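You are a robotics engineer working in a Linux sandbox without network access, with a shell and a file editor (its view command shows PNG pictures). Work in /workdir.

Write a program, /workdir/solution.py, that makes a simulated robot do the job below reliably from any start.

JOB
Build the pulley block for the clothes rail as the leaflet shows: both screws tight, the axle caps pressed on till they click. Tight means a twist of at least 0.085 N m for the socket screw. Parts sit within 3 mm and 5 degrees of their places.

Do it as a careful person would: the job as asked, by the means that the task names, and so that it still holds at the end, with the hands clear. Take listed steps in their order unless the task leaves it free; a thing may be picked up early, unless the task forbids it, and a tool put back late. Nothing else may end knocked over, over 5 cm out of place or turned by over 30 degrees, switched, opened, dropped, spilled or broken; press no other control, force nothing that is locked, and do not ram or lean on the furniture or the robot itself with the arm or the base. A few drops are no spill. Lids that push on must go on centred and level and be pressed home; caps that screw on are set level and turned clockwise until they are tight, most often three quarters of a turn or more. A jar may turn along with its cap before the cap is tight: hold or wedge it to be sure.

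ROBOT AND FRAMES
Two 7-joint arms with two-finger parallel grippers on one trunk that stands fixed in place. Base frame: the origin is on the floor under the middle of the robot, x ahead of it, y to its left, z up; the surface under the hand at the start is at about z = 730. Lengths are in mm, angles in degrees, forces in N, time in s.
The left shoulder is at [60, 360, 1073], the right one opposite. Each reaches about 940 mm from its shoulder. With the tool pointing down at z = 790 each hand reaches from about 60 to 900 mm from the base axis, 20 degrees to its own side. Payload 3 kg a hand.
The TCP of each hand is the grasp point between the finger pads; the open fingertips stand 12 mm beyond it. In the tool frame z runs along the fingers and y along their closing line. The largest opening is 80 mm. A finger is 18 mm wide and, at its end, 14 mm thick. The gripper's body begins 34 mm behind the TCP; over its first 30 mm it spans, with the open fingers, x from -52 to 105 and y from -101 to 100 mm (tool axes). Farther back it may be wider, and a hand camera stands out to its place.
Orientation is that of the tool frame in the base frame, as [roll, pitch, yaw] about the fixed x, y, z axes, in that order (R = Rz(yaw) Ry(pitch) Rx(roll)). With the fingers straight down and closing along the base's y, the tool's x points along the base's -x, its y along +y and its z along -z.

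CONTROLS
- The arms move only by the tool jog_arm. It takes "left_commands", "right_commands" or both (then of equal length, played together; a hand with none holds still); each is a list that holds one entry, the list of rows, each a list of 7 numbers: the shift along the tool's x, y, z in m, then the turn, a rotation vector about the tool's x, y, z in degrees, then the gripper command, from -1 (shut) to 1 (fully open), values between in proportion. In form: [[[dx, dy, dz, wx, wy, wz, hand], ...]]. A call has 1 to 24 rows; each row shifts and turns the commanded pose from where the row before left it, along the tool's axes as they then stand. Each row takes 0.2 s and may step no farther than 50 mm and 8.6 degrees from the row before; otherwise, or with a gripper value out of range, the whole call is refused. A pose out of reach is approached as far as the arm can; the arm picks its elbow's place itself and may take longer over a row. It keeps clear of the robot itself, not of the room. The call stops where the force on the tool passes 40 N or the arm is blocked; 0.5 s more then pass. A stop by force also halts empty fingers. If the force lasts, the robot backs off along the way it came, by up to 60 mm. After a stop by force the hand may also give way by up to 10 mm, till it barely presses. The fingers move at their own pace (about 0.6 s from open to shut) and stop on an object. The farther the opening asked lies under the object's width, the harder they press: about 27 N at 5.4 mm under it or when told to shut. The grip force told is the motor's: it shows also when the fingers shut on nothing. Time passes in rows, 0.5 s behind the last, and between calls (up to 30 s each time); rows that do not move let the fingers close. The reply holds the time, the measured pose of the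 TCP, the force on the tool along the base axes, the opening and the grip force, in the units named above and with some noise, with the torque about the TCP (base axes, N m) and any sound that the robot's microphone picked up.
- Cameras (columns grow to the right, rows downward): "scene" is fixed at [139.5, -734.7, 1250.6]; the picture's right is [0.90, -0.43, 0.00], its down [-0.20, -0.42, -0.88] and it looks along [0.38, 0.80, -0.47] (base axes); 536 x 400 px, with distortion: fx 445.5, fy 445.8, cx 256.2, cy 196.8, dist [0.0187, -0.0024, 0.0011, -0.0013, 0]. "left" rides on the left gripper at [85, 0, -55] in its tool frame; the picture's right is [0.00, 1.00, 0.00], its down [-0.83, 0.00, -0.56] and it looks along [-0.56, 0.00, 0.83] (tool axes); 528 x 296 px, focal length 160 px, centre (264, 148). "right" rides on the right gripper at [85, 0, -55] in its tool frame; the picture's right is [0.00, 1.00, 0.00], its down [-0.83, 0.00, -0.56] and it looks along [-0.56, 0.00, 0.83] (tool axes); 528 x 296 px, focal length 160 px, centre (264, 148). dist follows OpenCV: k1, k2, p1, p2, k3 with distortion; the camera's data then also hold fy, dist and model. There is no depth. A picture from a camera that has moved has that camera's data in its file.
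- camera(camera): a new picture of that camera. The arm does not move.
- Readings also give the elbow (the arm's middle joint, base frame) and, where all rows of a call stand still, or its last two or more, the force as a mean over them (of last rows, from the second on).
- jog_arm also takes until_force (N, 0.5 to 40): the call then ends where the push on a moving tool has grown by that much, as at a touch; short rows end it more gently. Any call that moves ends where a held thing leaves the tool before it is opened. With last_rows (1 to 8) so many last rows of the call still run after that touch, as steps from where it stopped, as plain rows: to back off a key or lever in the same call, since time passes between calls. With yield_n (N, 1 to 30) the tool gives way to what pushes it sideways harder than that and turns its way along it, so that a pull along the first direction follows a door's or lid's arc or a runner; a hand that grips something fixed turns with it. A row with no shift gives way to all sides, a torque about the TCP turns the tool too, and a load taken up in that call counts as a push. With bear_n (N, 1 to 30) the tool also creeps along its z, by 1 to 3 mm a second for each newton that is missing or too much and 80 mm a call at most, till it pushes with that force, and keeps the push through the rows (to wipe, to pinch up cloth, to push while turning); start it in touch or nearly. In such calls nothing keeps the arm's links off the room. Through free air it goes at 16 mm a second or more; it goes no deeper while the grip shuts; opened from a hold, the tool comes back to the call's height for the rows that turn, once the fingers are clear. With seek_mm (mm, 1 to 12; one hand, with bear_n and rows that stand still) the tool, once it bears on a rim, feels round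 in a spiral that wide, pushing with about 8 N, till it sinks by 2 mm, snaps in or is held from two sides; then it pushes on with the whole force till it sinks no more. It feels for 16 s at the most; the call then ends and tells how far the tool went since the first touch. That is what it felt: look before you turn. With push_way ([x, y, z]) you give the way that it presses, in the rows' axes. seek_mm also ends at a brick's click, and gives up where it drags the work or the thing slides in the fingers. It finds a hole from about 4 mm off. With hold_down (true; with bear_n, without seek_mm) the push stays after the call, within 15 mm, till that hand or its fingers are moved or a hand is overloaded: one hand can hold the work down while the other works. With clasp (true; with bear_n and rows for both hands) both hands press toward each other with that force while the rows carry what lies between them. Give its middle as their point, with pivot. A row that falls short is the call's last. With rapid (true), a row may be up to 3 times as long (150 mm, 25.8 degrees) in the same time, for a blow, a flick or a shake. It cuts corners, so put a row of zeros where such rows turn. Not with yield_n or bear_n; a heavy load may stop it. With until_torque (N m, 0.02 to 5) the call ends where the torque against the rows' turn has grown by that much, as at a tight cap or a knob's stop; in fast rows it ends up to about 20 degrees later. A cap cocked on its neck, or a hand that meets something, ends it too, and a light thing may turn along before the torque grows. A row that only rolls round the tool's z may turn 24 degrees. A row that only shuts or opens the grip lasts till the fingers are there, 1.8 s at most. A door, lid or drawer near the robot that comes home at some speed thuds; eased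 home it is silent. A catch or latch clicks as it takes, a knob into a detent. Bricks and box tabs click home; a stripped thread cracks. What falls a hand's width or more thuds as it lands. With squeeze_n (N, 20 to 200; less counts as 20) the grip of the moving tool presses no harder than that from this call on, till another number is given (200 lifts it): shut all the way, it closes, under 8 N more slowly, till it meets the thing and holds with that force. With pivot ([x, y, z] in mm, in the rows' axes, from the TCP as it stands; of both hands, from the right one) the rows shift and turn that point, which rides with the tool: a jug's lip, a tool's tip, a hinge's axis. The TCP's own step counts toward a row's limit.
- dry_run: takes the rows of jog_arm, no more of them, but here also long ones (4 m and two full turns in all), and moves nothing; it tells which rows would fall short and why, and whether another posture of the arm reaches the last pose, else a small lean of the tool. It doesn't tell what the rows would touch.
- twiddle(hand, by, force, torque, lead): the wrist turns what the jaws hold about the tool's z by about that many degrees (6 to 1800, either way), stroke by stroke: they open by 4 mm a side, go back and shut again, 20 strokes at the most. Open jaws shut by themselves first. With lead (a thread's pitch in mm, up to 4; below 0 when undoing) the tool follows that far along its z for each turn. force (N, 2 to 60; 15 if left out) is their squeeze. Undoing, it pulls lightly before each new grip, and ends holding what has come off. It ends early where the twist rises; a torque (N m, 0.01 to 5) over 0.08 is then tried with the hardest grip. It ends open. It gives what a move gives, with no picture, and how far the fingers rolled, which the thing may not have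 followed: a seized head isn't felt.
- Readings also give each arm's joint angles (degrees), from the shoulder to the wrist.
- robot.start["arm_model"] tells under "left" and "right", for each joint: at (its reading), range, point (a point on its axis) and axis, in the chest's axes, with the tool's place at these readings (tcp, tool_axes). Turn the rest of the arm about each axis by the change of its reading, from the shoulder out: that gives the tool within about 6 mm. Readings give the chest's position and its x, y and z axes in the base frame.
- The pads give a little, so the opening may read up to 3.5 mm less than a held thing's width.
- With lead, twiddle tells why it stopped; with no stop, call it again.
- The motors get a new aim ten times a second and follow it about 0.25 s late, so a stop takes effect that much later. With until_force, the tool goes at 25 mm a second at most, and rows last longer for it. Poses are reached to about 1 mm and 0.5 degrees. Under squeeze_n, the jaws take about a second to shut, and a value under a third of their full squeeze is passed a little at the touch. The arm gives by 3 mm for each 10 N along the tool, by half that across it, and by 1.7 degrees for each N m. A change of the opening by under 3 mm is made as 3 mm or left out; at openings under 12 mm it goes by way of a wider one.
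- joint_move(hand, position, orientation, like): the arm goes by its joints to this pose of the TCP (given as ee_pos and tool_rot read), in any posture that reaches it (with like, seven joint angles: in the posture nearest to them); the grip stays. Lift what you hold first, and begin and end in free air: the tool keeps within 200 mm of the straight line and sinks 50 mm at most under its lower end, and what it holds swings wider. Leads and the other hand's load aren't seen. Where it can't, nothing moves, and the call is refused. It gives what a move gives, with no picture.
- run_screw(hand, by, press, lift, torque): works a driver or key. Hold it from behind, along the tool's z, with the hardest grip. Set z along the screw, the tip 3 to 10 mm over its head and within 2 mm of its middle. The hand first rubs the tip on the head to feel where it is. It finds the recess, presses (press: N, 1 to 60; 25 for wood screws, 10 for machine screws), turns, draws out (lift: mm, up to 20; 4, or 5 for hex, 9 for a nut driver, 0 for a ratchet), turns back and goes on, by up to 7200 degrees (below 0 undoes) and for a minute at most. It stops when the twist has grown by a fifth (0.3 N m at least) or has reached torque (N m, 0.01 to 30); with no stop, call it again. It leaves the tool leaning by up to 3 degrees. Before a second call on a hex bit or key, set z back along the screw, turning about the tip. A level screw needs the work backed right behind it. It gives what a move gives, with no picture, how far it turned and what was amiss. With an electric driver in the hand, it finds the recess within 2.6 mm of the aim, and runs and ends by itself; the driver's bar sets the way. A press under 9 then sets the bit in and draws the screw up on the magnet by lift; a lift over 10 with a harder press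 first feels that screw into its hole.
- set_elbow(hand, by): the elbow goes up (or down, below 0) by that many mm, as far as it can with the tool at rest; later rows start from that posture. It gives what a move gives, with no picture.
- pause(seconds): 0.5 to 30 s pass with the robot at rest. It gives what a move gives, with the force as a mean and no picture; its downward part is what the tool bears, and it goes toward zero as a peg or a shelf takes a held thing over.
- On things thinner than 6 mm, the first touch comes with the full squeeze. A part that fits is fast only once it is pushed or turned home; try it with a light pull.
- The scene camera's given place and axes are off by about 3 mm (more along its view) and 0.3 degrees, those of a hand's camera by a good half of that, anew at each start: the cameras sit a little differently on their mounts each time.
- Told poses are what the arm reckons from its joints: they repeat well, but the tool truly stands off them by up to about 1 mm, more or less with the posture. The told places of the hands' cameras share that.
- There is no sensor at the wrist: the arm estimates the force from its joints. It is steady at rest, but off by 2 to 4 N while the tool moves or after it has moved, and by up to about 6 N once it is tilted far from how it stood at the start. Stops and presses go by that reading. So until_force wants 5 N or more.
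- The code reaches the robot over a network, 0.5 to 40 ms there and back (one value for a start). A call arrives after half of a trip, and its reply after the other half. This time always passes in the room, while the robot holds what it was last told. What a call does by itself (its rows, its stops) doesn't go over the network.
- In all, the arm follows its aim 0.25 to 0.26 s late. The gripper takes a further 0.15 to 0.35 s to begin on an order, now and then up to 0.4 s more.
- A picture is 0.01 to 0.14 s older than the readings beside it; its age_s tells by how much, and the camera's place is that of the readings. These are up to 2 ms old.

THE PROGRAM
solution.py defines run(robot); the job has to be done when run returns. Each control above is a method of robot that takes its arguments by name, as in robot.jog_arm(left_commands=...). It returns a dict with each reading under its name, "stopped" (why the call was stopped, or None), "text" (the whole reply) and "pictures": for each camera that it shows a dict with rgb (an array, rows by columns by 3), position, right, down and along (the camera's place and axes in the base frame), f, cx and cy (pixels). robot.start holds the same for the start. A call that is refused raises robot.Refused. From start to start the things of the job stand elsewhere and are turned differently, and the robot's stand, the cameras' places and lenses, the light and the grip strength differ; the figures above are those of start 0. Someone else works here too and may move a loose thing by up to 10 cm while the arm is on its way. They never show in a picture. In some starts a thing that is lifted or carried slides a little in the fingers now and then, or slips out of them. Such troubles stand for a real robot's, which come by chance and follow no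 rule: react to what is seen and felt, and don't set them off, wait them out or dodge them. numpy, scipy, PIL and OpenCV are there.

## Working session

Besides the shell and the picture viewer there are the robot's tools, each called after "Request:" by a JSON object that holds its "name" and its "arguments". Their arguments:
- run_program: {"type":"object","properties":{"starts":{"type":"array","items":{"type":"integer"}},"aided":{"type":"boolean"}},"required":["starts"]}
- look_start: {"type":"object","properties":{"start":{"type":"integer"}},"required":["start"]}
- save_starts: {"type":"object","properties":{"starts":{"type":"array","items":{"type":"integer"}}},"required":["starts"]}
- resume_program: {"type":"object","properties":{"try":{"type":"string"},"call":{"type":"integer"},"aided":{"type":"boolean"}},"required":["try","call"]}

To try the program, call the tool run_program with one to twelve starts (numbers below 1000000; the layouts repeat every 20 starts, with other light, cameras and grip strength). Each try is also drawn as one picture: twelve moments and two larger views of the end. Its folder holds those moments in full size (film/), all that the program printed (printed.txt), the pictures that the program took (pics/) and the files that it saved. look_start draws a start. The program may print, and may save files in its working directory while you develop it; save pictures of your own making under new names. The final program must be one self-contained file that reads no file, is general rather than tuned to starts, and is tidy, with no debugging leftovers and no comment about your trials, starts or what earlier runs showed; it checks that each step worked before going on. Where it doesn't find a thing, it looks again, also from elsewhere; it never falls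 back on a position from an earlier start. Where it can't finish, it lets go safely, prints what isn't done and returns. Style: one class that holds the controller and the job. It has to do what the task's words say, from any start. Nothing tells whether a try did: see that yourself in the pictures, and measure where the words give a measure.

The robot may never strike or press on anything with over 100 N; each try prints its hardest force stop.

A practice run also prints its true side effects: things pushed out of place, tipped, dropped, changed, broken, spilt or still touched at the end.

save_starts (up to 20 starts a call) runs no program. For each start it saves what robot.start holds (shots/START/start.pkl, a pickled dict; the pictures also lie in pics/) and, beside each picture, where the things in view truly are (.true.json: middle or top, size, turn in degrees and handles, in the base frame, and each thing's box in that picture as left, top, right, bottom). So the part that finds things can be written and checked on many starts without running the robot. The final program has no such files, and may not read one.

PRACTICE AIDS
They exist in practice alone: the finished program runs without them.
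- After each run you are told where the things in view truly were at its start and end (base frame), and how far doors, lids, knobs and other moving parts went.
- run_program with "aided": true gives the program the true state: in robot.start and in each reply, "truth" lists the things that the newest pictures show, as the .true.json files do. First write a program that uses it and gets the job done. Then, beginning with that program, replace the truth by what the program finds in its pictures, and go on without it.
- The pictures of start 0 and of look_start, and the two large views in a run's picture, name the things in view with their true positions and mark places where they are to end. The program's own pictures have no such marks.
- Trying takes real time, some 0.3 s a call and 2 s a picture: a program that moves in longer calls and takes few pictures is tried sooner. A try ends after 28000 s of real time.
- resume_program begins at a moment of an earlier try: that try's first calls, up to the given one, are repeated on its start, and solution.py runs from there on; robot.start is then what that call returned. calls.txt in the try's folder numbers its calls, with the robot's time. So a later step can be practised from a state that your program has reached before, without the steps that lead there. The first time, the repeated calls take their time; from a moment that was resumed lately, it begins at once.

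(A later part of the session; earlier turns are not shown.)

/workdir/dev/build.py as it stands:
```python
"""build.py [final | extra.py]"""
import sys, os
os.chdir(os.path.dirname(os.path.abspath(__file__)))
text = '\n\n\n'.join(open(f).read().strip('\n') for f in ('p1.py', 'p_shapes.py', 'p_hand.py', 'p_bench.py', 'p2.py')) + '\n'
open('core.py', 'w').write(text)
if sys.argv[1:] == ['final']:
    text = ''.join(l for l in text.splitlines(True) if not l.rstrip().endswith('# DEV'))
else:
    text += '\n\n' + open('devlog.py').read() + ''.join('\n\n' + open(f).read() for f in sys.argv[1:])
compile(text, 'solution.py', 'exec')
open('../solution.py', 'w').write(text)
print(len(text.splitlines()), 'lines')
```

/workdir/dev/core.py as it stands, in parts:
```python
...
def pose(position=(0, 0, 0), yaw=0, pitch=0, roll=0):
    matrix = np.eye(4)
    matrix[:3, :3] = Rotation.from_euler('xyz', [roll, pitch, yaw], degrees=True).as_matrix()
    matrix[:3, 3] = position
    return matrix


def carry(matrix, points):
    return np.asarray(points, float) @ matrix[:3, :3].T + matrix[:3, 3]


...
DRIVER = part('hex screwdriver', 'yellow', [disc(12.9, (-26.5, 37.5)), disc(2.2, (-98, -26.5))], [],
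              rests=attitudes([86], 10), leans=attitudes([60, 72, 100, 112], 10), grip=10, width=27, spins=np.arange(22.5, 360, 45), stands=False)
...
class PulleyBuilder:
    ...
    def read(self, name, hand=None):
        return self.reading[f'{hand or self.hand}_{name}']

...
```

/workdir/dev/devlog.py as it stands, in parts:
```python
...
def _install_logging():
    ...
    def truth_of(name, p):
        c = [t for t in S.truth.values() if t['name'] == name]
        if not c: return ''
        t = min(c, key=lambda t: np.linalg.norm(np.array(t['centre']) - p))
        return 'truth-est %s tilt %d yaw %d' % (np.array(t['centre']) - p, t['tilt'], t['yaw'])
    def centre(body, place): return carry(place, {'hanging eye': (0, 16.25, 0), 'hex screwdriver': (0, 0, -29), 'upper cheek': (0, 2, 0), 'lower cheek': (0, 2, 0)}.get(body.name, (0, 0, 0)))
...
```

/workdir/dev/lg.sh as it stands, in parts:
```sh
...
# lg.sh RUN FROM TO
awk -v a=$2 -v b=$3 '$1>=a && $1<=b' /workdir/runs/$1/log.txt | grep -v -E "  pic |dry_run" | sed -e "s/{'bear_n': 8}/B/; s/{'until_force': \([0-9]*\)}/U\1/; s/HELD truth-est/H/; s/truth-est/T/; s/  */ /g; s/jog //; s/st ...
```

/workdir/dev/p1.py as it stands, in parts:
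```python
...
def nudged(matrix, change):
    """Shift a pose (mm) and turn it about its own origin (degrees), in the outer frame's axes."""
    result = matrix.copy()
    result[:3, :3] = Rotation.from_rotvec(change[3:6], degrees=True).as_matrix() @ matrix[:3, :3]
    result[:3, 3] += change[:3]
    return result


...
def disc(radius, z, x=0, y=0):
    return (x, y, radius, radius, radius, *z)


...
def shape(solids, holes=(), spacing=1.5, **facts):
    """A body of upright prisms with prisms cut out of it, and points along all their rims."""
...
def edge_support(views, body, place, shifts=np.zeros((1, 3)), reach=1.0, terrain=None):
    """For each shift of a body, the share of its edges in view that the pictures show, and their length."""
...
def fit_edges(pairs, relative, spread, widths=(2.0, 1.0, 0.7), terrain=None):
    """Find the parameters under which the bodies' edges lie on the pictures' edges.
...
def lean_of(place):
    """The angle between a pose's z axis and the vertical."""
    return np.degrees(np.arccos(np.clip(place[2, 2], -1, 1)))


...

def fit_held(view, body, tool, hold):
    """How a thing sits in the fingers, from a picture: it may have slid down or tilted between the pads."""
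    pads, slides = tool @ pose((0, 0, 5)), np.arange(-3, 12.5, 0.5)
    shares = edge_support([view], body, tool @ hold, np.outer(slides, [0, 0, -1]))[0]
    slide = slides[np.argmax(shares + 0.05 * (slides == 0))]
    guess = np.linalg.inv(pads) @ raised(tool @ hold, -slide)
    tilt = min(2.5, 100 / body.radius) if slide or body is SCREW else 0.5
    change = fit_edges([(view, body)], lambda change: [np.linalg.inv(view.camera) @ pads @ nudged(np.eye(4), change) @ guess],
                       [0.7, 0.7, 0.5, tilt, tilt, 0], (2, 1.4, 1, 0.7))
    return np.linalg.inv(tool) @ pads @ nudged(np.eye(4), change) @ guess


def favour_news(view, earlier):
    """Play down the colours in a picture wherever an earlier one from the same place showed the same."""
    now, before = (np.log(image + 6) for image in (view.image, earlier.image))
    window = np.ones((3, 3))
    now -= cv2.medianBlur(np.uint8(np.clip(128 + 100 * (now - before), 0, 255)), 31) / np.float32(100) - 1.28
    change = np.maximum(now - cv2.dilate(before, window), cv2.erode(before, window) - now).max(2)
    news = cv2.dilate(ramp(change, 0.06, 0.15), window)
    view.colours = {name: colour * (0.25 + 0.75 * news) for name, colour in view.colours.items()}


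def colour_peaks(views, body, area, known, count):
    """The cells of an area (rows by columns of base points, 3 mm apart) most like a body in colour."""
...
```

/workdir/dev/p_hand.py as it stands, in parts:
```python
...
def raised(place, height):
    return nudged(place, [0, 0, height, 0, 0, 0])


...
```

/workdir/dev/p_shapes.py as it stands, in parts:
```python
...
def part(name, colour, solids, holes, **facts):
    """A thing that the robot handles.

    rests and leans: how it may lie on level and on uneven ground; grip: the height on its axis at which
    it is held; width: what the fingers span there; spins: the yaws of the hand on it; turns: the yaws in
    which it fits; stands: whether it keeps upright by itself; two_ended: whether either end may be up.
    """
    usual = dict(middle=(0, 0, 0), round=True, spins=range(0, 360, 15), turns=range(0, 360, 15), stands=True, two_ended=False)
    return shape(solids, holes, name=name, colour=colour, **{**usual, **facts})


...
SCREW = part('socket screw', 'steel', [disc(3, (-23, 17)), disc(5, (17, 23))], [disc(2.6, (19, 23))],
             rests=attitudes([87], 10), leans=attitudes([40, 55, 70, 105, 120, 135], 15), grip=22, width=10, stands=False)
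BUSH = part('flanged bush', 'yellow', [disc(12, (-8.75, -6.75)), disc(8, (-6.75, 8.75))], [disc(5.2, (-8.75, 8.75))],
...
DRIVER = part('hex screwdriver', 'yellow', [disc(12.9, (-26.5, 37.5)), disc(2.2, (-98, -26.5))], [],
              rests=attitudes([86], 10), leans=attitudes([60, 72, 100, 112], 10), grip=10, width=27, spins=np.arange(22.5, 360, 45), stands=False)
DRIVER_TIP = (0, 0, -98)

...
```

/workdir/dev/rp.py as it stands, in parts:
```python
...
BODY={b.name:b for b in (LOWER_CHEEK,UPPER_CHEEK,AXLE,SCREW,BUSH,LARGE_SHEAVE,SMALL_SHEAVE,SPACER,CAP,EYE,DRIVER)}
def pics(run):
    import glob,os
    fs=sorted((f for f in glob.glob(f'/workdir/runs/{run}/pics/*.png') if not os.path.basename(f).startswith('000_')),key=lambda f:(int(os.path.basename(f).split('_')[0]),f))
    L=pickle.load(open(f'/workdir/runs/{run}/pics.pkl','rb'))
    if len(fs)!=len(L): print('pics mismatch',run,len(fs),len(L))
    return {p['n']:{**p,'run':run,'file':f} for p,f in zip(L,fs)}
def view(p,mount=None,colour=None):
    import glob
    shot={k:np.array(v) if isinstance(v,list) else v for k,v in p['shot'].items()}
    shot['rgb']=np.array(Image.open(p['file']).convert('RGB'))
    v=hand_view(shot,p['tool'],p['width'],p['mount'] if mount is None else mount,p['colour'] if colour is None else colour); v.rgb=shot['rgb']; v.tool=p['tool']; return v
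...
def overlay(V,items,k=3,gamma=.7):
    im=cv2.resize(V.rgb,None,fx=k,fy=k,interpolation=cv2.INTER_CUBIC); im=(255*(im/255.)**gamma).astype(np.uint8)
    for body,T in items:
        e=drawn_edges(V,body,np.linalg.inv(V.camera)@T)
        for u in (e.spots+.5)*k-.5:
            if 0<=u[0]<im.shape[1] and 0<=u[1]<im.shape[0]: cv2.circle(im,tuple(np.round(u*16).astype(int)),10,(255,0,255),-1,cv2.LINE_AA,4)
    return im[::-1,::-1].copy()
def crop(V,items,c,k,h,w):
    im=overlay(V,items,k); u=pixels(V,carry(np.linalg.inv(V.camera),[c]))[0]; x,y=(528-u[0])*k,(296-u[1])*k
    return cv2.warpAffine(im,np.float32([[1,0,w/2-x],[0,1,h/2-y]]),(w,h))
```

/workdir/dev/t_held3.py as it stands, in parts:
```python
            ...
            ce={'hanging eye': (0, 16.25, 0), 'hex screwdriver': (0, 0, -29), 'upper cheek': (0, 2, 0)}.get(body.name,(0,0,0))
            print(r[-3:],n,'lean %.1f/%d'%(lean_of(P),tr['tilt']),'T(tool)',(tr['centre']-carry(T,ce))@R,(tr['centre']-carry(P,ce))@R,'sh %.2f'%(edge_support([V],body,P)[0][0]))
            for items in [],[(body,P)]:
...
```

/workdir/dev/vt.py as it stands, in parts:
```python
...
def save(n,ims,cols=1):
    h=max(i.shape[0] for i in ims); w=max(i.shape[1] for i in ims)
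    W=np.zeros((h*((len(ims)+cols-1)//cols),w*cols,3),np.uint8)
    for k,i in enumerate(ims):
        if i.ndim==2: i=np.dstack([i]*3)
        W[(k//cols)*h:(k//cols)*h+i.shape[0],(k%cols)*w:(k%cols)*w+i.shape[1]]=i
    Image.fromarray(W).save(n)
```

View /tmp/a.png

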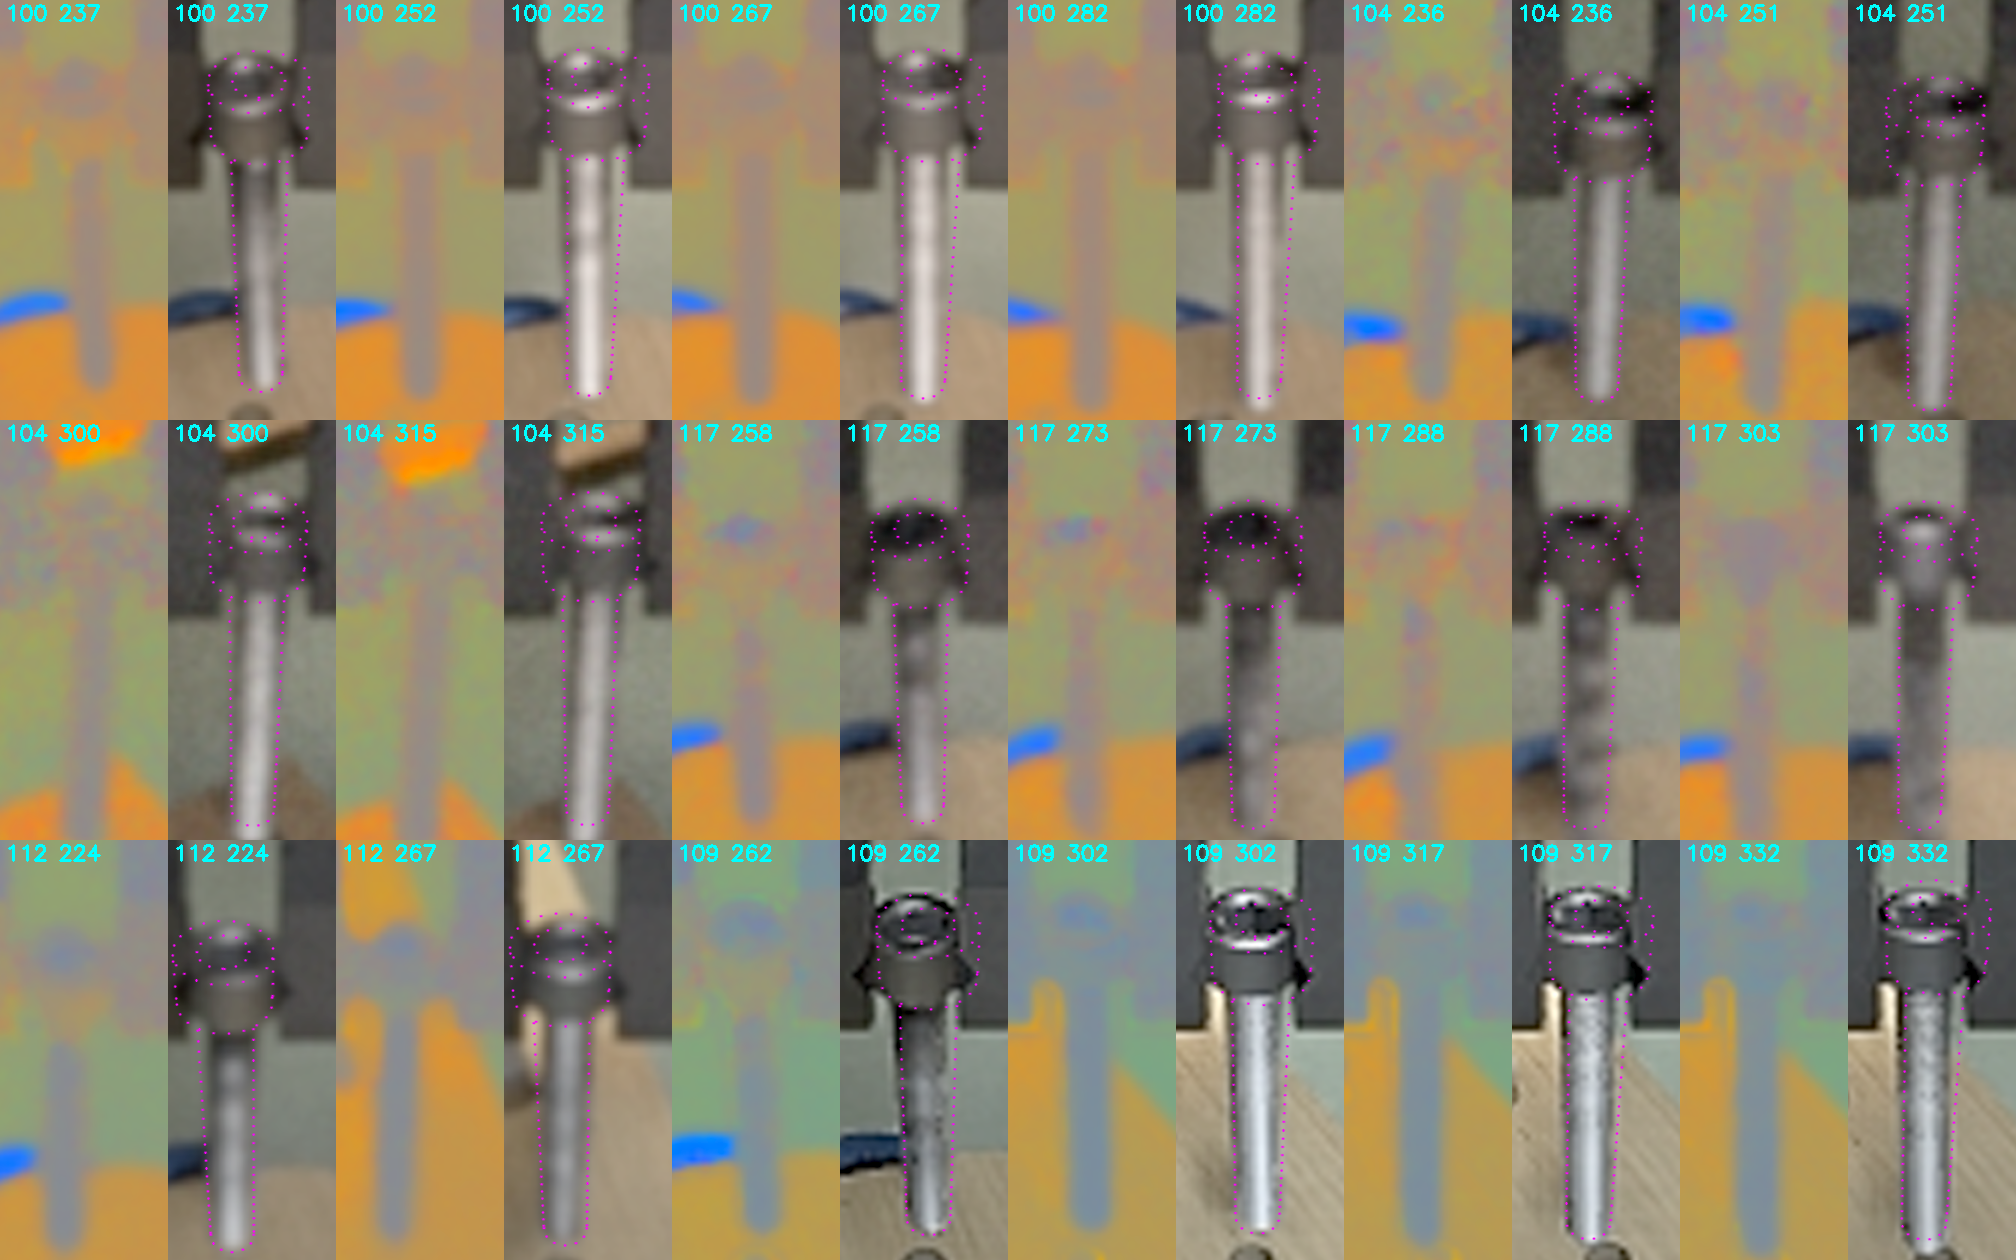

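```bash
cd /workdir/dev; N=$(grep "TIGHTEN" ../runs/017_start109/log.txt | head -1 | awk '{print $1}'); awk -v a=$N '$1>=a && $1<=a+85' ../runs/017_start109/log.txt | grep -v -E "  pic |dry_run" | sed -e "s/{'bear_n': 8}/B/; s/{'until_force': \([0-9]*\)}/U\1/; s/HELD truth-est/H/; s/truth-est/T/; s/  */ /g; s/jog r //; s/stopped in row.*/STOP/; s/F \[[^]]*\]//; s/\[ /[/g; s/ [0-9.]*s$//" | cut -c1-130
```

```text
 353 589.0 6 U6 [574. -165.6 802.3] [185.4 -0.1 -0.1]  Mz 0.15 w 0.0 STOP
 353 589.0 TIGHTEN right (0, 71, 772.5)
 353 589.0 FIND right hex screwdriver
 354 589.8 1 [574.3 -165.3 821.2] [185.4 0. -0.1]  Mz 0.06 w 0.0 
 355 592.1 9 [615.8 -330.3 934.4] [135.5 0.3 -0.3]  Mz 0.29 w 0.0 
 357 595.5 14 [665.8 -330.5 933.8] [45.5 -0.2 0.1]  Mz 0.04 w 0.0 
 358 595.5 confirm 2 hex screwdriver [639.1 -354.6 814.1] moved [0.2 -0.3 -0.9] lean 0 share 0.59 merit 5.4 T [0.9 -0.4 0.9] tilt 
 358 595.5 TAKE right hex screwdriver 
 360 597.4 5 [638.9 -354.9 902.7] [67.5 -0. -0.1]  Mz 0.07 w 40.0 
 361 597.4 confirm 1 hex screwdriver [638.6 -354.4 814.7] moved [-0.5 0.2 0.6] lean 0 share 0.62 merit 4.8 T [1.4 -0.6 0.3] tilt 0
 361 597.4 confirm 3 hex screwdriver [638.9 -354.4 813.9] moved [-0.3 0.2 -0.2] lean 0 share 0.60 merit 7.3 T [1.1 -0.6 1.1] tilt 
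 362 600.4 12 U7 [639.5 -354.3 858.6] [67.5 -0. -0.1]  Mz 0.08 w 40.0 
 363 601.7 2 [639.5 -354.4 858.7] [67.5 -0. -0.1]  Mz 0.08 w 25.4 
 363 601.7 ways 800 ('cost 1', array([67.4, -0. , 0. ]), array([67.4, -0. , 0. ]), 'lean 0')
 363 601.7 SIGHT right 
 364 602.7 2 [639.4 -354.6 913.4] [67.5 -0. 0. ]  Mz 0.04 w 25.4 H [0.7 -0.1 1.2] tilt 0 yaw -90 
 365 606.6 17 [573.5 -28.9 923.5] [147.8 0.1 0.1]  Mz 0.06 w 25.4 H [0.2 0.2 1.1] tilt 0 yaw -10 
 366 606.6 sight hex screwdriver tip [2.4 -1. 3.3] lean 1.0 share 0.49 T [-1. 0.9 -2.2] tilt 0 yaw -10
 366 606.6 host [0.6 0.9 -0.5]
 367 607.4 1 [574.3 -27.2 908.1] [147.3 -1. 0.4]  Mz 0.22 w 25.4 H [-1.1 1. -2.8] tilt 1 yaw -10 
 368 608.9 5 [574. -27.6 907.8] [135.2 -1. 0.4]  Mz 0.13 w 25.4 H [-0.6 1.5 -2.5] tilt 1 yaw -22 
 369 610.7 7 U6 [574.3 -27.4 902.6] [135.3 -1. 0.4]  Mz 0.24 w 25.4 H [-0.9 1.3 -2.3] tilt 1 yaw -22 STOP
 370 612.2 5 B [574.2 -26.8 902.4] [123.3 -0.9 0.2]  Mz 0.14 w 25.4 H [-0.7 1.8 -2.1] tilt 1 yaw -34 
 371 613.8 5 B [574.6 -26.4 902.4] [110.9 -0.9 0.1]  Mz 0.17 w 25.4 H [-1. 1.4 -2.1] tilt 1 yaw -47 
 372 615.3 5 B [574.7 -26.3 902.4] [99. -1.2 -0. ]  Mz 0.04 w 25.4 H [0.1 2.2 -2.1] tilt 1 yaw -59 
 373 616.8 5 B [575.2 -26.3 902.5] [87. -1.2 0.4]  Mz 0.12 w 25.4 H [0.1 2.2 -2.2] tilt 1 yaw -71 
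 374 618.3 5 B [574.8 -26.1 902.5] [75.1 -1.3 0.1]  Mz -0.11 w 25.4 H [0.4 1.9 -2.2] tilt 1 yaw -82 
 375 619.8 5 B [575.2 -26. 902.5] [63.1 -1.1 0.3]  Mz 0.02 w 25.4 H [1.4 1.8 -2.2] tilt 1 yaw -94 
 376 621.3 5 B [575.4 -26.4 902.4] [51.3 -1.2 0.5]  Mz 0.12 w 25.4 H [1.4 0.9 -2.1] tilt 1 yaw -106 
 377 622.9 5 B [575.2 -26.4 902.4] [39. -1.3 0.3]  Mz 0.13 w 25.4 H [1.5 0.8 -2.1] tilt 1 yaw -119 
 377 622.9 SNAG RuntimeError('the driver missed the socket')
 377 622.9 TIGHTEN right (0, 71, 772.5)
 377 622.9 SIGHT right 
 378 623.8 1 [575.4 -27.7 911.3] [39. -1.2 0.1]  Mz 0.03 w 25.4 H [1.3 1.3 -2. ] tilt 1 yaw -119 
 379 624.5 1 [575.4 -25.6 916.1] [39. -1.2 0.6]  Mz -0.02 w 25.4 H [1.5 0.9 -2.8] tilt 1 yaw -119 
 380 629.2 21 [574.2 -27.9 920.3] [147.5 -1.1 0.4]  Mz 0.0 w 25.4 H [-1.9 0.6 -2. ] tilt 1 yaw -10 
 381 629.2 sight hex screwdriver tip [2.2 -1.5 1.8] lean 0.8 share 0.60 T [-3.1 1.4 -3.8] tilt 1 yaw -10
 381 629.2 host [0.7 1.1 -0.5]
 382 630.0 1 [573. -25.6 906.7] [147.5 -1.8 0.4]  Mz 0.08 w 25.4 H [-2.5 1.9 -4.2] tilt 2 yaw -10 
 383 631.5 5 [573.1 -26.2 906.8] [135.5 -1.9 0.4]  Mz 0.19 w 25.4 H [-2.2 2.7 -4.3] tilt 2 yaw -22 
 384 633.7 7 U6 [573.5 -25.8 896.7] [135.5 -1.9 0.4]  Mz 0.24 w 25.4 H [-2.6 2.3 -4.2] tilt 2 yaw -22 STOP
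 385 635.2 5 B [574.3 -25.6 896.5] [123.1 -2. 0.4]  Mz 0.18 w 25.4 H [-2. 3.2 -4. ] tilt 2 yaw -34 
 386 636.7 5 B [574.8 -25.2 896.5] [111.2 -2. 0.4]  Mz 0.13 w 25.4 H [-1.2 2.9 -4. ] tilt 2 yaw -46 
 387 638.2 5 B [575.4 -25.2 896.6] [99.1 -2. 0.4]  Mz 0.08 w 25.4 H [-0.4 3. -4.1] tilt 2 yaw -58 
 388 639.8 5 B [575.3 -25.4 896.6] [87.3 -2.3 0.2]  Mz -0.07 w 25.4 H [-0.1 2.9 -4.1] tilt 2 yaw -70 
 389 641.3 5 B [575.7 -24.9 896.6] [75.3 -2.2 0.4]  Mz 0.0 w 25.4 H [1. 3.4 -4.1] tilt 2 yaw -82 
 390 642.8 5 B [575.6 -24.9 896.6] [62.9 -2.2 0.3]  Mz 0.15 w 25.4 H [1.3 3.3 -4.1] tilt 2 yaw -95 
 391 644.3 5 B [576.2 -25.5 896.4] [51.3 -2.2 0.3]  Mz 0.02 w 25.4 H [2. 2.6 -3.9] tilt 2 yaw -106 
 392 645.8 5 B [576.3 -25.3 896.4] [39.4 -2.3 0.4]  Mz 0.22 w 25.4 H [3.1 2.1 -3.9] tilt 2 yaw -118 
 393 647.3 5 B [576.7 -25.4 896.4] [27. -2.2 0.4]  Mz -0.01 w 25.4 H [2.9 1.9 -3.9] tilt 2 yaw -131 
 394 648.9 5 B [577.4 -26. 896.3] [15. -2. 0.7]  Mz 0.1 w 25.4 H [3.4 1. -3.8] tilt 2 yaw -142 
 395 650.4 5 B [577. -26.2 896.3] [3.1 -2.3 0.8]  Mz 0.08 w 25.4 H [3.6 -0.3 -3.8] tilt 2 yaw -154 
 396 651.9 5 B [577.4 -26.5 896.3] [-8.7 -2.3 1.1]  Mz 0.15 w 25.4 H [3. -0.5 -3.8] tilt 2 yaw -166 
 397 653.4 5 B [577.8 -26. 896.3] [-20.9 -2.2 0.9]  Mz 0.21 w 25.4 H [3.5 -1.2 -3.8] tilt 2 yaw -178 
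 398 654.9 5 B [577.9 -26.5 896.6] [-32.9 -2.2 1.3]  Mz 0.15 w 25.4 H [3. -1.1 -4.1] tilt 3 yaw 170 
 399 656.5 5 B [577.7 -26.8 896.5] [-45. -2. 1.6]  Mz 0.05 w 25.4 H [2.8 -2.2 -4. ] tilt 3 yaw 158 
 400 658.0 5 B [578.4 -26.7 896.5] [-56.7 -1.8 1.3]  Mz 0.13 w 25.4 H [1.9 -2.4 -4. ] tilt 3 yaw 146 
 400 658.0 SNAG RuntimeError('the screw is not tight yet')
 400 658.0 TIGHTEN right (0, 71, 772.5)
 400 658.0 SIGHT right 
 401 658.7 1 [577.2 -29.4 907.7] [-56.7 -1.6 0. ]  Mz 0.1 w 25.4 H [1.9 -2.3 -4.2] tilt 2 yaw 146 
 402 659.4 1 [576.8 -26.4 914.1] [-56.9 -2.1 1.5]  Mz -0.1 w 25.4 H [2.3 -2.6 -3.6] tilt 3 yaw 146 
 403 664.8 24 [574.9 -27.8 913.4] [83.4 -2.1 0.2]  Mz 0.12 w 25.4 H [0.4 3.5 -3.9] tilt 2 yaw -74 
 404 667.9 13 [572. -27.6 918.4] [147.6 -1.6 0.2]  Mz -0.05 w 25.4 H [-2.6 1.8 -3.9] tilt 2 yaw -10 
 405 667.9 sight hex screwdriver tip [0. -1.3 0. ] lean 0.7 share 0.60 T [-2.8 2.5 -3.9] tilt 2 yaw -10
 405 667.9 host [0. 1. -0.1]
 406 668.7 1 [572.2 -27.5 906.6] [147.6 -2. -0.4]  Mz 0.22 w 25.4 H [-3. 1.9 -4.1] tilt 2 yaw -10 
 407 670.2 5 [572.4 -27.2 906. ] [135.8 -2.1 -0.3]  Mz 0.18 w 25.4 H [-2.8 2.9 -4.5] tilt 2 yaw -22 
 408 672.2 7 U6 [572.4 -27. 896.4] [135.8 -2.2 -0.3]  Mz 0.15 w 25.4 H [-2.7 2.7 -3.9] tilt 2 yaw -22 STOP
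 409 673.8 5 B [573.2 -26.2 896.5] [123.6 -2.1 -0.1]  Mz 0.18 w 25.4 H [-2.1 3.3 -4. ] tilt 2 yaw -34 
 410 675.3 5 B [573.3 -26.3 896.4] [111.6 -2.1 -0.4]  Mz -0.07 w 25.4 H [-0.9 3.4 -3.9] tilt 2 yaw -46 
 411 676.8 5 B [574.2 -26.6 896.3] [99.6 -2.4 -0.4]  Mz 0.01 w 25.4 H [-0.3 3.6 -3.8] tilt 2 yaw -58 
 412 678.3 5 B [574.8 -26.2 896.3] [87.9 -2.2 -0.4]  Mz 0.07 w 25.4 H [0.5 4.3 -3.8] tilt 2 yaw -70 
 413 679.8 5 B [574.5 -26.1 896.3] [75.5 -2.2 -0.6]  Mz -0.01 w 25.4 H [1.1 4.1 -3.8] tilt 2 yaw -82 
 414 681.3 5 B [575. -25.9 896.3] [63.6 -2.2 -0.6]  Mz -0.02 w 25.4 H [2. 3.8 -3.8] tilt 2 yaw -94 
 415 682.9 5 B [575.6 -26. 896.2] [51.8 -2.3 -0.4]  Mz -0.01 w 25.4 H [2.8 2.5 -3.7] tilt 2 yaw -106 
 416 684.4 5 B [575.9 -26.8 896.3] [39.8 -2.7 -0.4]  Mz 0.03 w 25.4 H [2.6 2.8 -3.7] tilt 3 yaw -118 
 417 685.9 5 B [576.6 -27.1 896.3] [27.6 -2.5 -0. ]  Mz -0.05 w 25.4 H [3.3 1.6 -3.8] tilt 3 yaw -130 
 418 687.4 5 B [576.6 -27.1 896.3] [15.6 -2.6 -0.2]  Mz 0.17 w 25.4 H [3.3 1.3 -3.7] tilt 3 yaw -142 
 419 688.9 5 B [576.7 -27.6 896.3] [3.6 -2.8 0.1]  Mz 0.06 w 25.4 H [4.1 0.2 -3.7] tilt 3 yaw -154 
 420 690.5 5 B [577.1 -27.9 896.3] [-8.4 -2.8 0.1]  Mz 0.15 w 25.4 H [3.5 -0.9 -3.7] tilt 3 yaw -166 
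 421 692.1 5 B [577.1 -27.9 896.3] [-20.4 -2.8 0.1]  Mz 0.17 w 25.4 H [3.3 -1.2 -3.7] tilt 3 yaw -178 
 422 693.6 5 B [577.1 -28.8 896.3] [-32.5 -2.8 0.5]  Mz 0.06 w 25.4 H [2.9 -1.8 -3.7] tilt 3 yaw 170 
 423 695.1 5 B [577.4 -29.6 896.4] [-44.4 -2.5 0.4]  Mz 0.0 w 25.4 H [2.4 -2.3 -3.9] tilt 3 yaw 158 
 424 696.6 5 B [577. -30. 896.4] [-56.4 -2.6 0.8]  Mz -0.01 w 25.4 H [2.2 -3.1 -3.9] tilt 3 yaw 146 
 424 696.6 SNAG RuntimeError('the screw is not tight yet')
 424 696.6 TIGHTEN right (0, 71, 772.5)
 424 696.6 SIGHT right 
 425 697.4 1 [575. -30.7 908.1] [-56.4 -2.4 -0.2]  Mz -0.05 w 25.4 H [1.8 -3.2 -3.6] tilt 3 yaw 146 
 426 698.1 1 [576.7 -30.2 914.9] [-56.5 -2.2 0.8]  Mz -0.21 w 25.4 H [2.6 -3.2 -4.4] tilt 3 yaw 146 
 427 703.4 24 [574.4 -28.7 914.6] [83.3 -2.2 0.1]  Mz -0.04 w 25.4 H [0.4 3.8 -4.1] tilt 2 yaw -74 
 428 706.6 13 [572.8 -27.8 918.9] [147.8 -2. -0.2]  Mz 0.06 w 25.4 H [-3.5 2.3 -4.4] tilt 2 yaw -10 
 429 706.6 sight hex screwdriver tip [0. -0.3 0.1] lean 0.2 share 0.59 T [-3.5 2.5 -3.4] tilt 2 yaw -10
 429 706.6 host [-0.7 1. 0.3]
 430 707.5 1 [572.6 -25.7 906.4] [147.9 -2. -0.2]  Mz 0.14 w 25.4 H [-3.3 2.4 -3.9] tilt 2 yaw -10 
 431 709.0 5 [573.2 -26. 906.5] [136.4 -2.5 -0.2]  Mz 0.15 w 25.4 H [-2.3 2.7 -4. ] tilt 3 yaw -21 
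 432 711.0 7 U6 [572.7 -25.3 896.4] [135.9 -2.5 -0.2]  Mz 0.27 w 25.4 H [-2.8 3. -3.9] tilt 3 yaw -22 STOP
 433 712.5 5 B [573.7 -24.9 896.4] [124. -2.1 -0.2]  Mz 0.17 w 25.4 H [-1.6 3.1 -3.9] tilt 2 yaw -33 
 434 714.0 5 B [574.5 -24.4 896.3] [112.1 -2.2 -0.6]  Mz 0.14 w 25.4 H [-1.2 3.5 -3.8] tilt 2 yaw -45 
 435 715.5 5 B [575.1 -24.9 896.2] [100. -2.4 -0.5]  Mz 0.11 w 25.4 H [-0.2 4. -3.7] tilt 2 yaw -58 
 436 717.0 5 B [575.3 -25.2 896.2] [88.2 -2.5 -0.5]  Mz 0.06 w 25.4 H [0. 4.2 -3.7] tilt 3 yaw -69 
 437 718.5 5 B [575.6 -25.1 896.2] [75.8 -2.5 -0.4]  Mz 0.06 w 25.4 H [1.2 4. -3.7] tilt 3 yaw -82 
 438 720.1 5 B [575.8 -24.7 896.3] [64. -2.5 -0.3]  Mz 0.1 w 25.4 H [2.4 3.3 -3.8] tilt 3 yaw -94 
```

```bash
cd /workdir/dev; cat > t_drv3.py <<'E'
from rp import *
import vt
P=pics('017_start109'); ims=[]
for n in 356,358,361,366:
    p=P[n]; V=view(p); tr=[t for t in p['truth'] if t['name']=='hex screwdriver'][0]; print(n,tr)
    T=pose(np.array(tr['centre'])+[-.9,.4,29]) if not p['held'] else p['tool']@p['held'][1]
    ims.append(crop(V,[(DRIVER,T)],carry(T,(0,0,-10 if n<366 else -25)),6,1000,450))
vt.save('/tmp/a.png',ims,4)
E
python3 t_drv3.py
```

```text
356 {'name': 'hex screwdriver', 'centre': [640.0, -355.0, 815.0], 'size': [28.0, 28.0, 138.0], 'yaw': -90.0, 'tilt': 0, 'foot_top_z': [746.0, 884.0]}
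358 {'name': 'hex screwdriver', 'centre': [640.0, -355.0, 815.0], 'size': [28.0, 28.0, 138.0], 'yaw': -90.0, 'tilt': 0, 'foot_top_z': [746.0, 884.0]}
361 {'name': 'hex screwdriver', 'centre': [640.0, -355.0, 815.0], 'size': [28.0, 28.0, 138.0], 'yaw': -90.0, 'tilt': 0, 'foot_top_z': [746.0, 884.0]}
366 {'name': 'hex screwdriver', 'centre': [574.0, -29.0, 880.0], 'size': [28.0, 28.0, 138.0], 'yaw': -10.0, 'tilt': 0, 'foot_top_z': [811.0, 949.0]}
```

View /tmp/a.png

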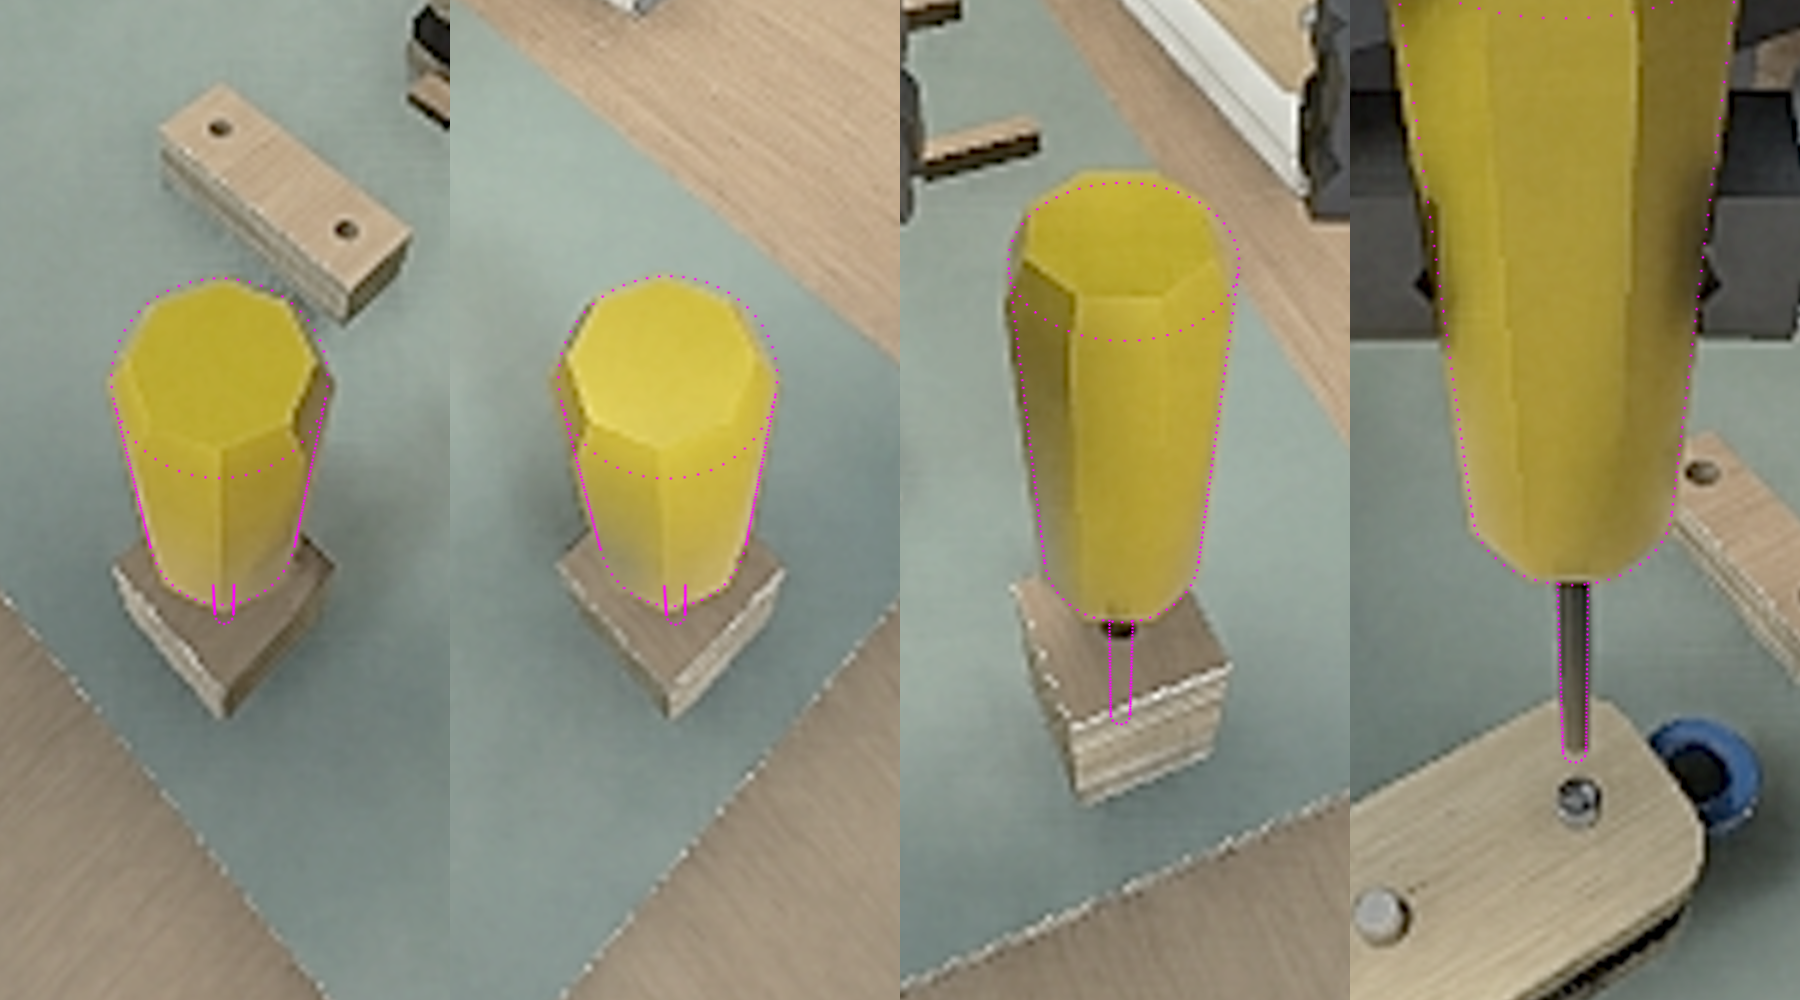

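```bash
cd /workdir/dev; python3 - <<'E'
s=open('p1.py').read()
a=s.index('def fit_held'); b=s.index('def favour_news')
s=s[:a]+'''def fit_held(view, body, tool, hold):
    """How a thing sits in the fingers, from a picture: it may have slid down or swivelled between the pads."""
    pads, slides = tool @ pose((0, 0, 5)), np.arange(0, 12.5, 0.5)
    shares, lengths = edge_support([view], body, tool @ hold, np.outer(slides, [0, 0, -1]))
    slide = slides[np.argmax(shares * (lengths + 10) / (lengths[0] + 10) + 0.05 * (slides == 0))]
    guess = np.linalg.inv(pads) @ raised(tool @ hold, -slide)
    spread = [0.7, 0.7, 0.5, 2, 2, 0] if slide else [0.7, 0.7, 0.3, 0.5, 0.5, 0]
    if body.shank:
        # A thin shiny shank is judged by its hue alone, as its highlight would pass for an edge.
        hues = 100 * ((view.image + 15) / (view.image.mean(2, keepdims=True) + 15)) ** 2
        view, body = Record(**{**vars(view), 'image': hues, 'colours': None}), body.shank
        degrees_per_mm, merits = np.degrees(1 / -carry(guess, body.rims)[:, 2].min().clip(max=-30) if 0 else 1 / carry(guess, body.rims)[:, 2].max()), {}
        for sway in range(-12, 13):
            share, length = edge_support([view], body, pads @ pose(pitch=sway * degrees_per_mm) @ guess, reach=1.5)
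            merits[sway] = (share[0] - 0.4) * length[0] - 0.3 * abs(sway)
        guess = pose(pitch=max(merits, key=merits.get) * degrees_per_mm) @ guess
        spread = [0.3, 0.5, 0, 2.5 * degrees_per_mm, 1.5 * degrees_per_mm, 0]
    change = fit_edges([(view, body)], lambda change: [np.linalg.inv(view.camera) @ pads @ nudged(np.eye(4), change) @ guess],
                       spread, (2, 1.4, 1, 0.7))
    return np.linalg.inv(tool) @ pads @ nudged(np.eye(4), change) @ guess


'''.replace("1 / -carry(guess, body.rims)[:, 2].min().clip(max=-30) if 0 else ","")+s[b:]
open('p1.py','w').write(s)
s=open('p_shapes.py').read()
s=s.replace("stands=True, two_ended=False)","stands=True, two_ended=False, shank=None)")
s=s.replace("grip=22, width=10, stands=False)","grip=22, width=10, stands=False, shank=shape([disc(2.9, (-22.2, 14))]))")
s=s.replace("spins=np.arange(22.5, 360, 45), stands=False)","spins=np.arange(22.5, 360, 45),\n              stands=False, shank=shape([disc(2.4, (-97.5, -55))]))")
open('p_shapes.py','w').write(s)
E
python3 build.py; cat > t_held4.py <<'E'
from rp import *
import sys, vt
ims=[]
for r in sys.argv[3:]:
    k=0
    for n,p in pics(r).items():
        if p['held'] and p['held'][0] in sys.argv[1].split(',') and k<int(sys.argv[2]):
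            k+=1; V=view(p); body=BODY[p['held'][0]]
            if k==1 or (n,r[-3:]) in((267,'112'),(302,'109')): H0=p['held'][1]
            if body is DRIVER and k==1 and r[-3:]=='109': H0=pose((0,0,-1.1))@H0
            T=p['tool']@H0
            H=fit_held(V,body,p['tool'],H0); P=p['tool']@H
            tr=min((t for t in p['truth'] if t['name']==body.name),key=lambda t:np.linalg.norm(t['centre']-P[:3,3]))
            R=p['tool'][:3,:3]; ce=(0,0,-29*(body is DRIVER)); tip=[0,0,body.solids[:,5].min()]
            print(r[-3:],n,'tip',(carry(P,tip)-carry(T,tip))@R,'lean %.1f/%d'%(lean_of(P),tr['tilt']),'T(tool)',(tr['centre']-carry(T,ce))@R,(tr['centre']-carry(P,ce))@R)
            im=overlay(V,[(body.shank,P)],6); y=(80,150) if body is not DRIVER else (125,195)
            im=im[y[0]*6:y[1]*6,(264-14)*6:(264+14)*6]; ims.append(im.copy()); cv2.putText(ims[-1],r[-3:]+' '+str(n),(5,20),0,.7,(0,255,255),2)
vt.save('/tmp/a.png',ims[:36],12)
E
python3 t_held4.py "socket screw" 6 017_start100 017_start104 017_start117 017_start112 017_start109 015_start62 015_start67 | cut -c1-120;  cp /tmp/a.png /tmp/b.png; python3 t_held4.py "hex screwdriver" 8 017_start109 015_start62 015_start67
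```

```text
1302 lines
100 237 tip [-1.2 -0.8  0.5] lean 1.8/3 T(tool) [-0.2 -0.9  0.5] [ 0.4 -0.5 -0. ]
100 252 tip [ 0.8  0.9 -0. ] lean 2.2/4 T(tool) [ 0.3  0.  -1.1] [-0.1 -0.4 -1.1]
100 267 tip [-0.   1.1  1.5] lean 4.4/7 T(tool) [ 1.2  0.5 -0.7] [ 1.2 -0.2 -2.2]
100 282 tip [0.1 1.1 4. ] lean 5.5/8 T(tool) [ 1.6  0.1 -0.5] [ 1.5 -0.7 -4.5]
100 297 tip [-12.1   0.6  -1.8] lean 18.9/8 T(tool) [ 2.8 -0.2 -0.9] [ 8.6 -0.5  0.1]
100 311 tip [-12.1   0.4  -1.8] lean 18.9/9 T(tool) [ 2.8 -0.3 -1.1] [ 8.5 -0.5 -0.2]
104 236 tip [-0.1  0.6 -0. ] lean 0.9/2 T(tool) [-0.1  0.9 -0.2] [-0.1  0.6 -0.2]
104 251 tip [ 1.9  0.8 -0. ] lean 3.3/5 T(tool) [ 0.8  0.5 -0.1] [-0.1  0.1 -0. ]
104 300 tip [ 5.9  0.7 -0.4] lean 6.8/7 T(tool) [ 1.8  1.  -0.2] [-1.   0.6 -0. ]
104 315 tip [1.3 0.7 6. ] lean 1.3/7 T(tool) [ 2.5  1.  -0.6] [ 1.8  0.6 -6.6]
104 330 tip [-1.1  0.9 11.5] lean 3.3/9 T(tool) [ 2.8  1.2 -1. ] [  3.3   0.5 -12.5]
104 345 tip [-12.1  -0.1  -1.7] lean 18.1/9 T(tool) [ 3.3  1.1 -1.1] [ 9.2  1.2 -0.3]
117 258 tip [-0.1 -0.1 -0. ] lean 0.3/1 T(tool) [ 0.6 -0.2 -0.1] [ 0.6 -0.1 -0.1]
117 273 tip [ 1.1  0.3 -0. ] lean 3.0/5 T(tool) [ 1.6  0.4 -0.6] [ 1.   0.2 -0.6]
117 288 tip [ 7.2  1.4 -0.6] lean 8.7/11 T(tool) [ 4.7  0.4 -1.1] [ 1.1 -0.3 -0.8]
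117 303 tip [ 0.1  1.8 -0. ] lean 3.6/18 T(tool) [ 6.6  0.4 -2.7] [ 6.5 -0.5 -2.7]
117 318 tip [ 0.1  0.8 -0. ] lean 3.6/30 T(tool) [10.3 -0.1 -4.3] [10.2 -0.5 -4.3]
112 224 tip [-0.3 -0.   0. ] lean 0.4/1 T(tool) [ 0.1  0.3 -0.4] [ 0.3  0.3 -0.4]
112 267 tip [-1.3  0.6 -0. ] lean 2.2/2 T(tool) [ 0.5  1.2 -0.7] [ 1.2  0.9 -0.7]
109 262 tip [-1.2 -0.3 -0. ] lean 1.8/2 T(tool) [ 0.3 -0.8  0.6] [ 0.9 -0.6  0.6]
109 302 tip [-1.2  0.7 -0. ] lean 1.7/1 T(tool) [-0.3 -0.4 -0.3] [ 0.3 -0.7 -0.3]
109 317 tip [ 0.9  1.6 -0. ] lean 3.8/4 T(tool) [0.5 0.5 0.2] [ 0.1 -0.4  0.2]
109 332 tip [-4.1  1.7 11.4] lean 6.3/5 T(tool) [ 1.7  0.3 -0.4] [  4.   -0.8 -11.8]
t62 43 tip [-0.5  0.4 -0. ] lean 0.7/2 T(tool) [ 0.8  0.5 -0.3] [ 1.   0.3 -0.3]
t62 45 tip [-0.3  0.6 -0. ] lean 0.8/2 T(tool) [ 0.7  0.8 -0.3] [ 0.9  0.5 -0.3]
t62 47 tip [ 0.1  0.1 -0. ] lean 0.2/2 T(tool) [ 0.6  0.3 -0.3] [ 0.6  0.3 -0.3]
t62 50 tip [-1.5 -0.8 -0. ] lean 2.2/2 T(tool) [ 0.8  0.5 -0.4] [ 1.5  1.  -0.3]
t62 52 tip [-1.4 -0.5 -0. ] lean 2.0/3 T(tool) [ 0.9  0.5 -0.8] [ 1.6  0.8 -0.7]
t62 54 tip [-1.  -0.5 -0. ] lean 1.5/3 T(tool) [ 0.5  0.  -0.5] [ 1.   0.3 -0.5]
t67 44 tip [-0.1 -0.1 -0. ] lean 0.3/0 T(tool) [-1.1  1.8 -0.2] [-1.   1.9 -0.2]
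t67 46 tip [ 0.7 -0.3  0. ] lean 0.9/0 T(tool) [-0.5  0.8 -0. ] [-0.9  1.  -0. ]
t67 48 tip [0.5 0.  1. ] lean 0.6/0 T(tool) [-0.5  1.3  0.5] [-0.8  1.3 -0.5]
t67 51 tip [-1.2 -0.9 -0. ] lean 1.9/0 T(tool) [-1.   1.6  0.2] [-0.4  2.1  0.2]
t67 53 tip [-1.1 -1.1 -0. ] lean 1.8/0 T(tool) [-0.7  1.5  0.2] [-0.2  2.1  0.2]
t67 55 tip [ 1.  -0.6 -0. ] lean 1.4/0 T(tool) [-0.9  0.8 -0.2] [-1.4  1.2 -0.2]
109 366 tip [-12.    0.1  -0.6] lean 6.3/0 T(tool) [ 0.1 -0.3  0. ] [ 4.4 -0.3  0.2]
109 381 tip [-12.1   0.2  -0.6] lean 7.6/1 T(tool) [-0.4  0.4 -0.1] [3.9 0.4 0.1]
109 405 tip [-12.    1.3  -0.7] lean 8.1/2 T(tool) [-0.2 -0.1 -0. ] [ 4.1 -0.7  0.2]
109 429 tip [-12.1   1.4  -0.7] lean 8.5/2 T(tool) [-0.7  0.4 -0.5] [ 3.6 -0.1 -0.3]
109 452 tip [-11.8  -2.7   1.9] lean 8.5/2 T(tool) [-0.6  0.4  0.5] [ 3.8  1.5 -1.8]
109 467 tip [-11.2  -2.7   1.4] lean 8.5/2 T(tool) [-0.3  0.7 -0.2] [ 3.8  1.8 -2. ]
109 482 tip [-11.5  -2.4   1.9] lean 9.1/3 T(tool) [-0.5 -0.  -0.1] [ 3.6  1.  -2.4]
109 497 tip [-11.3  -2.5   0.9] lean 9.4/3 T(tool) [0.3 0.2 0.1] [ 4.4  1.2 -1.2]
t62 71 tip [-12.3  -0.4  -0.8] lean 6.5/0 T(tool) [0.1 0.3 0.3] [4.6 0.5 0.7]
t62 73 tip [-12.4  -0.   -0.8] lean 6.6/0 T(tool) [-0.1  0.4 -0.2] [4.4 0.4 0.2]
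t62 75 tip [-12.5   0.1  -0.8] lean 6.6/0 T(tool) [-0.9 -0.1  0.4] [ 3.6 -0.1  0.8]
t67 72 tip [-11.3   0.2  -0.5] lean 5.9/0 T(tool) [-1.2  0.7  0.4] [2.9 0.7 0.6]
t67 74 tip [-11.4   0.1  -0.5] lean 5.9/0 T(tool) [-2.   0.3  0.2] [2.1 0.3 0.4]
t67 76 tip [-12.2   0.7  -0.6] lean 6.4/0 T(tool) [-2.4  0.7  0.1] [2.  0.4 0.3]
```

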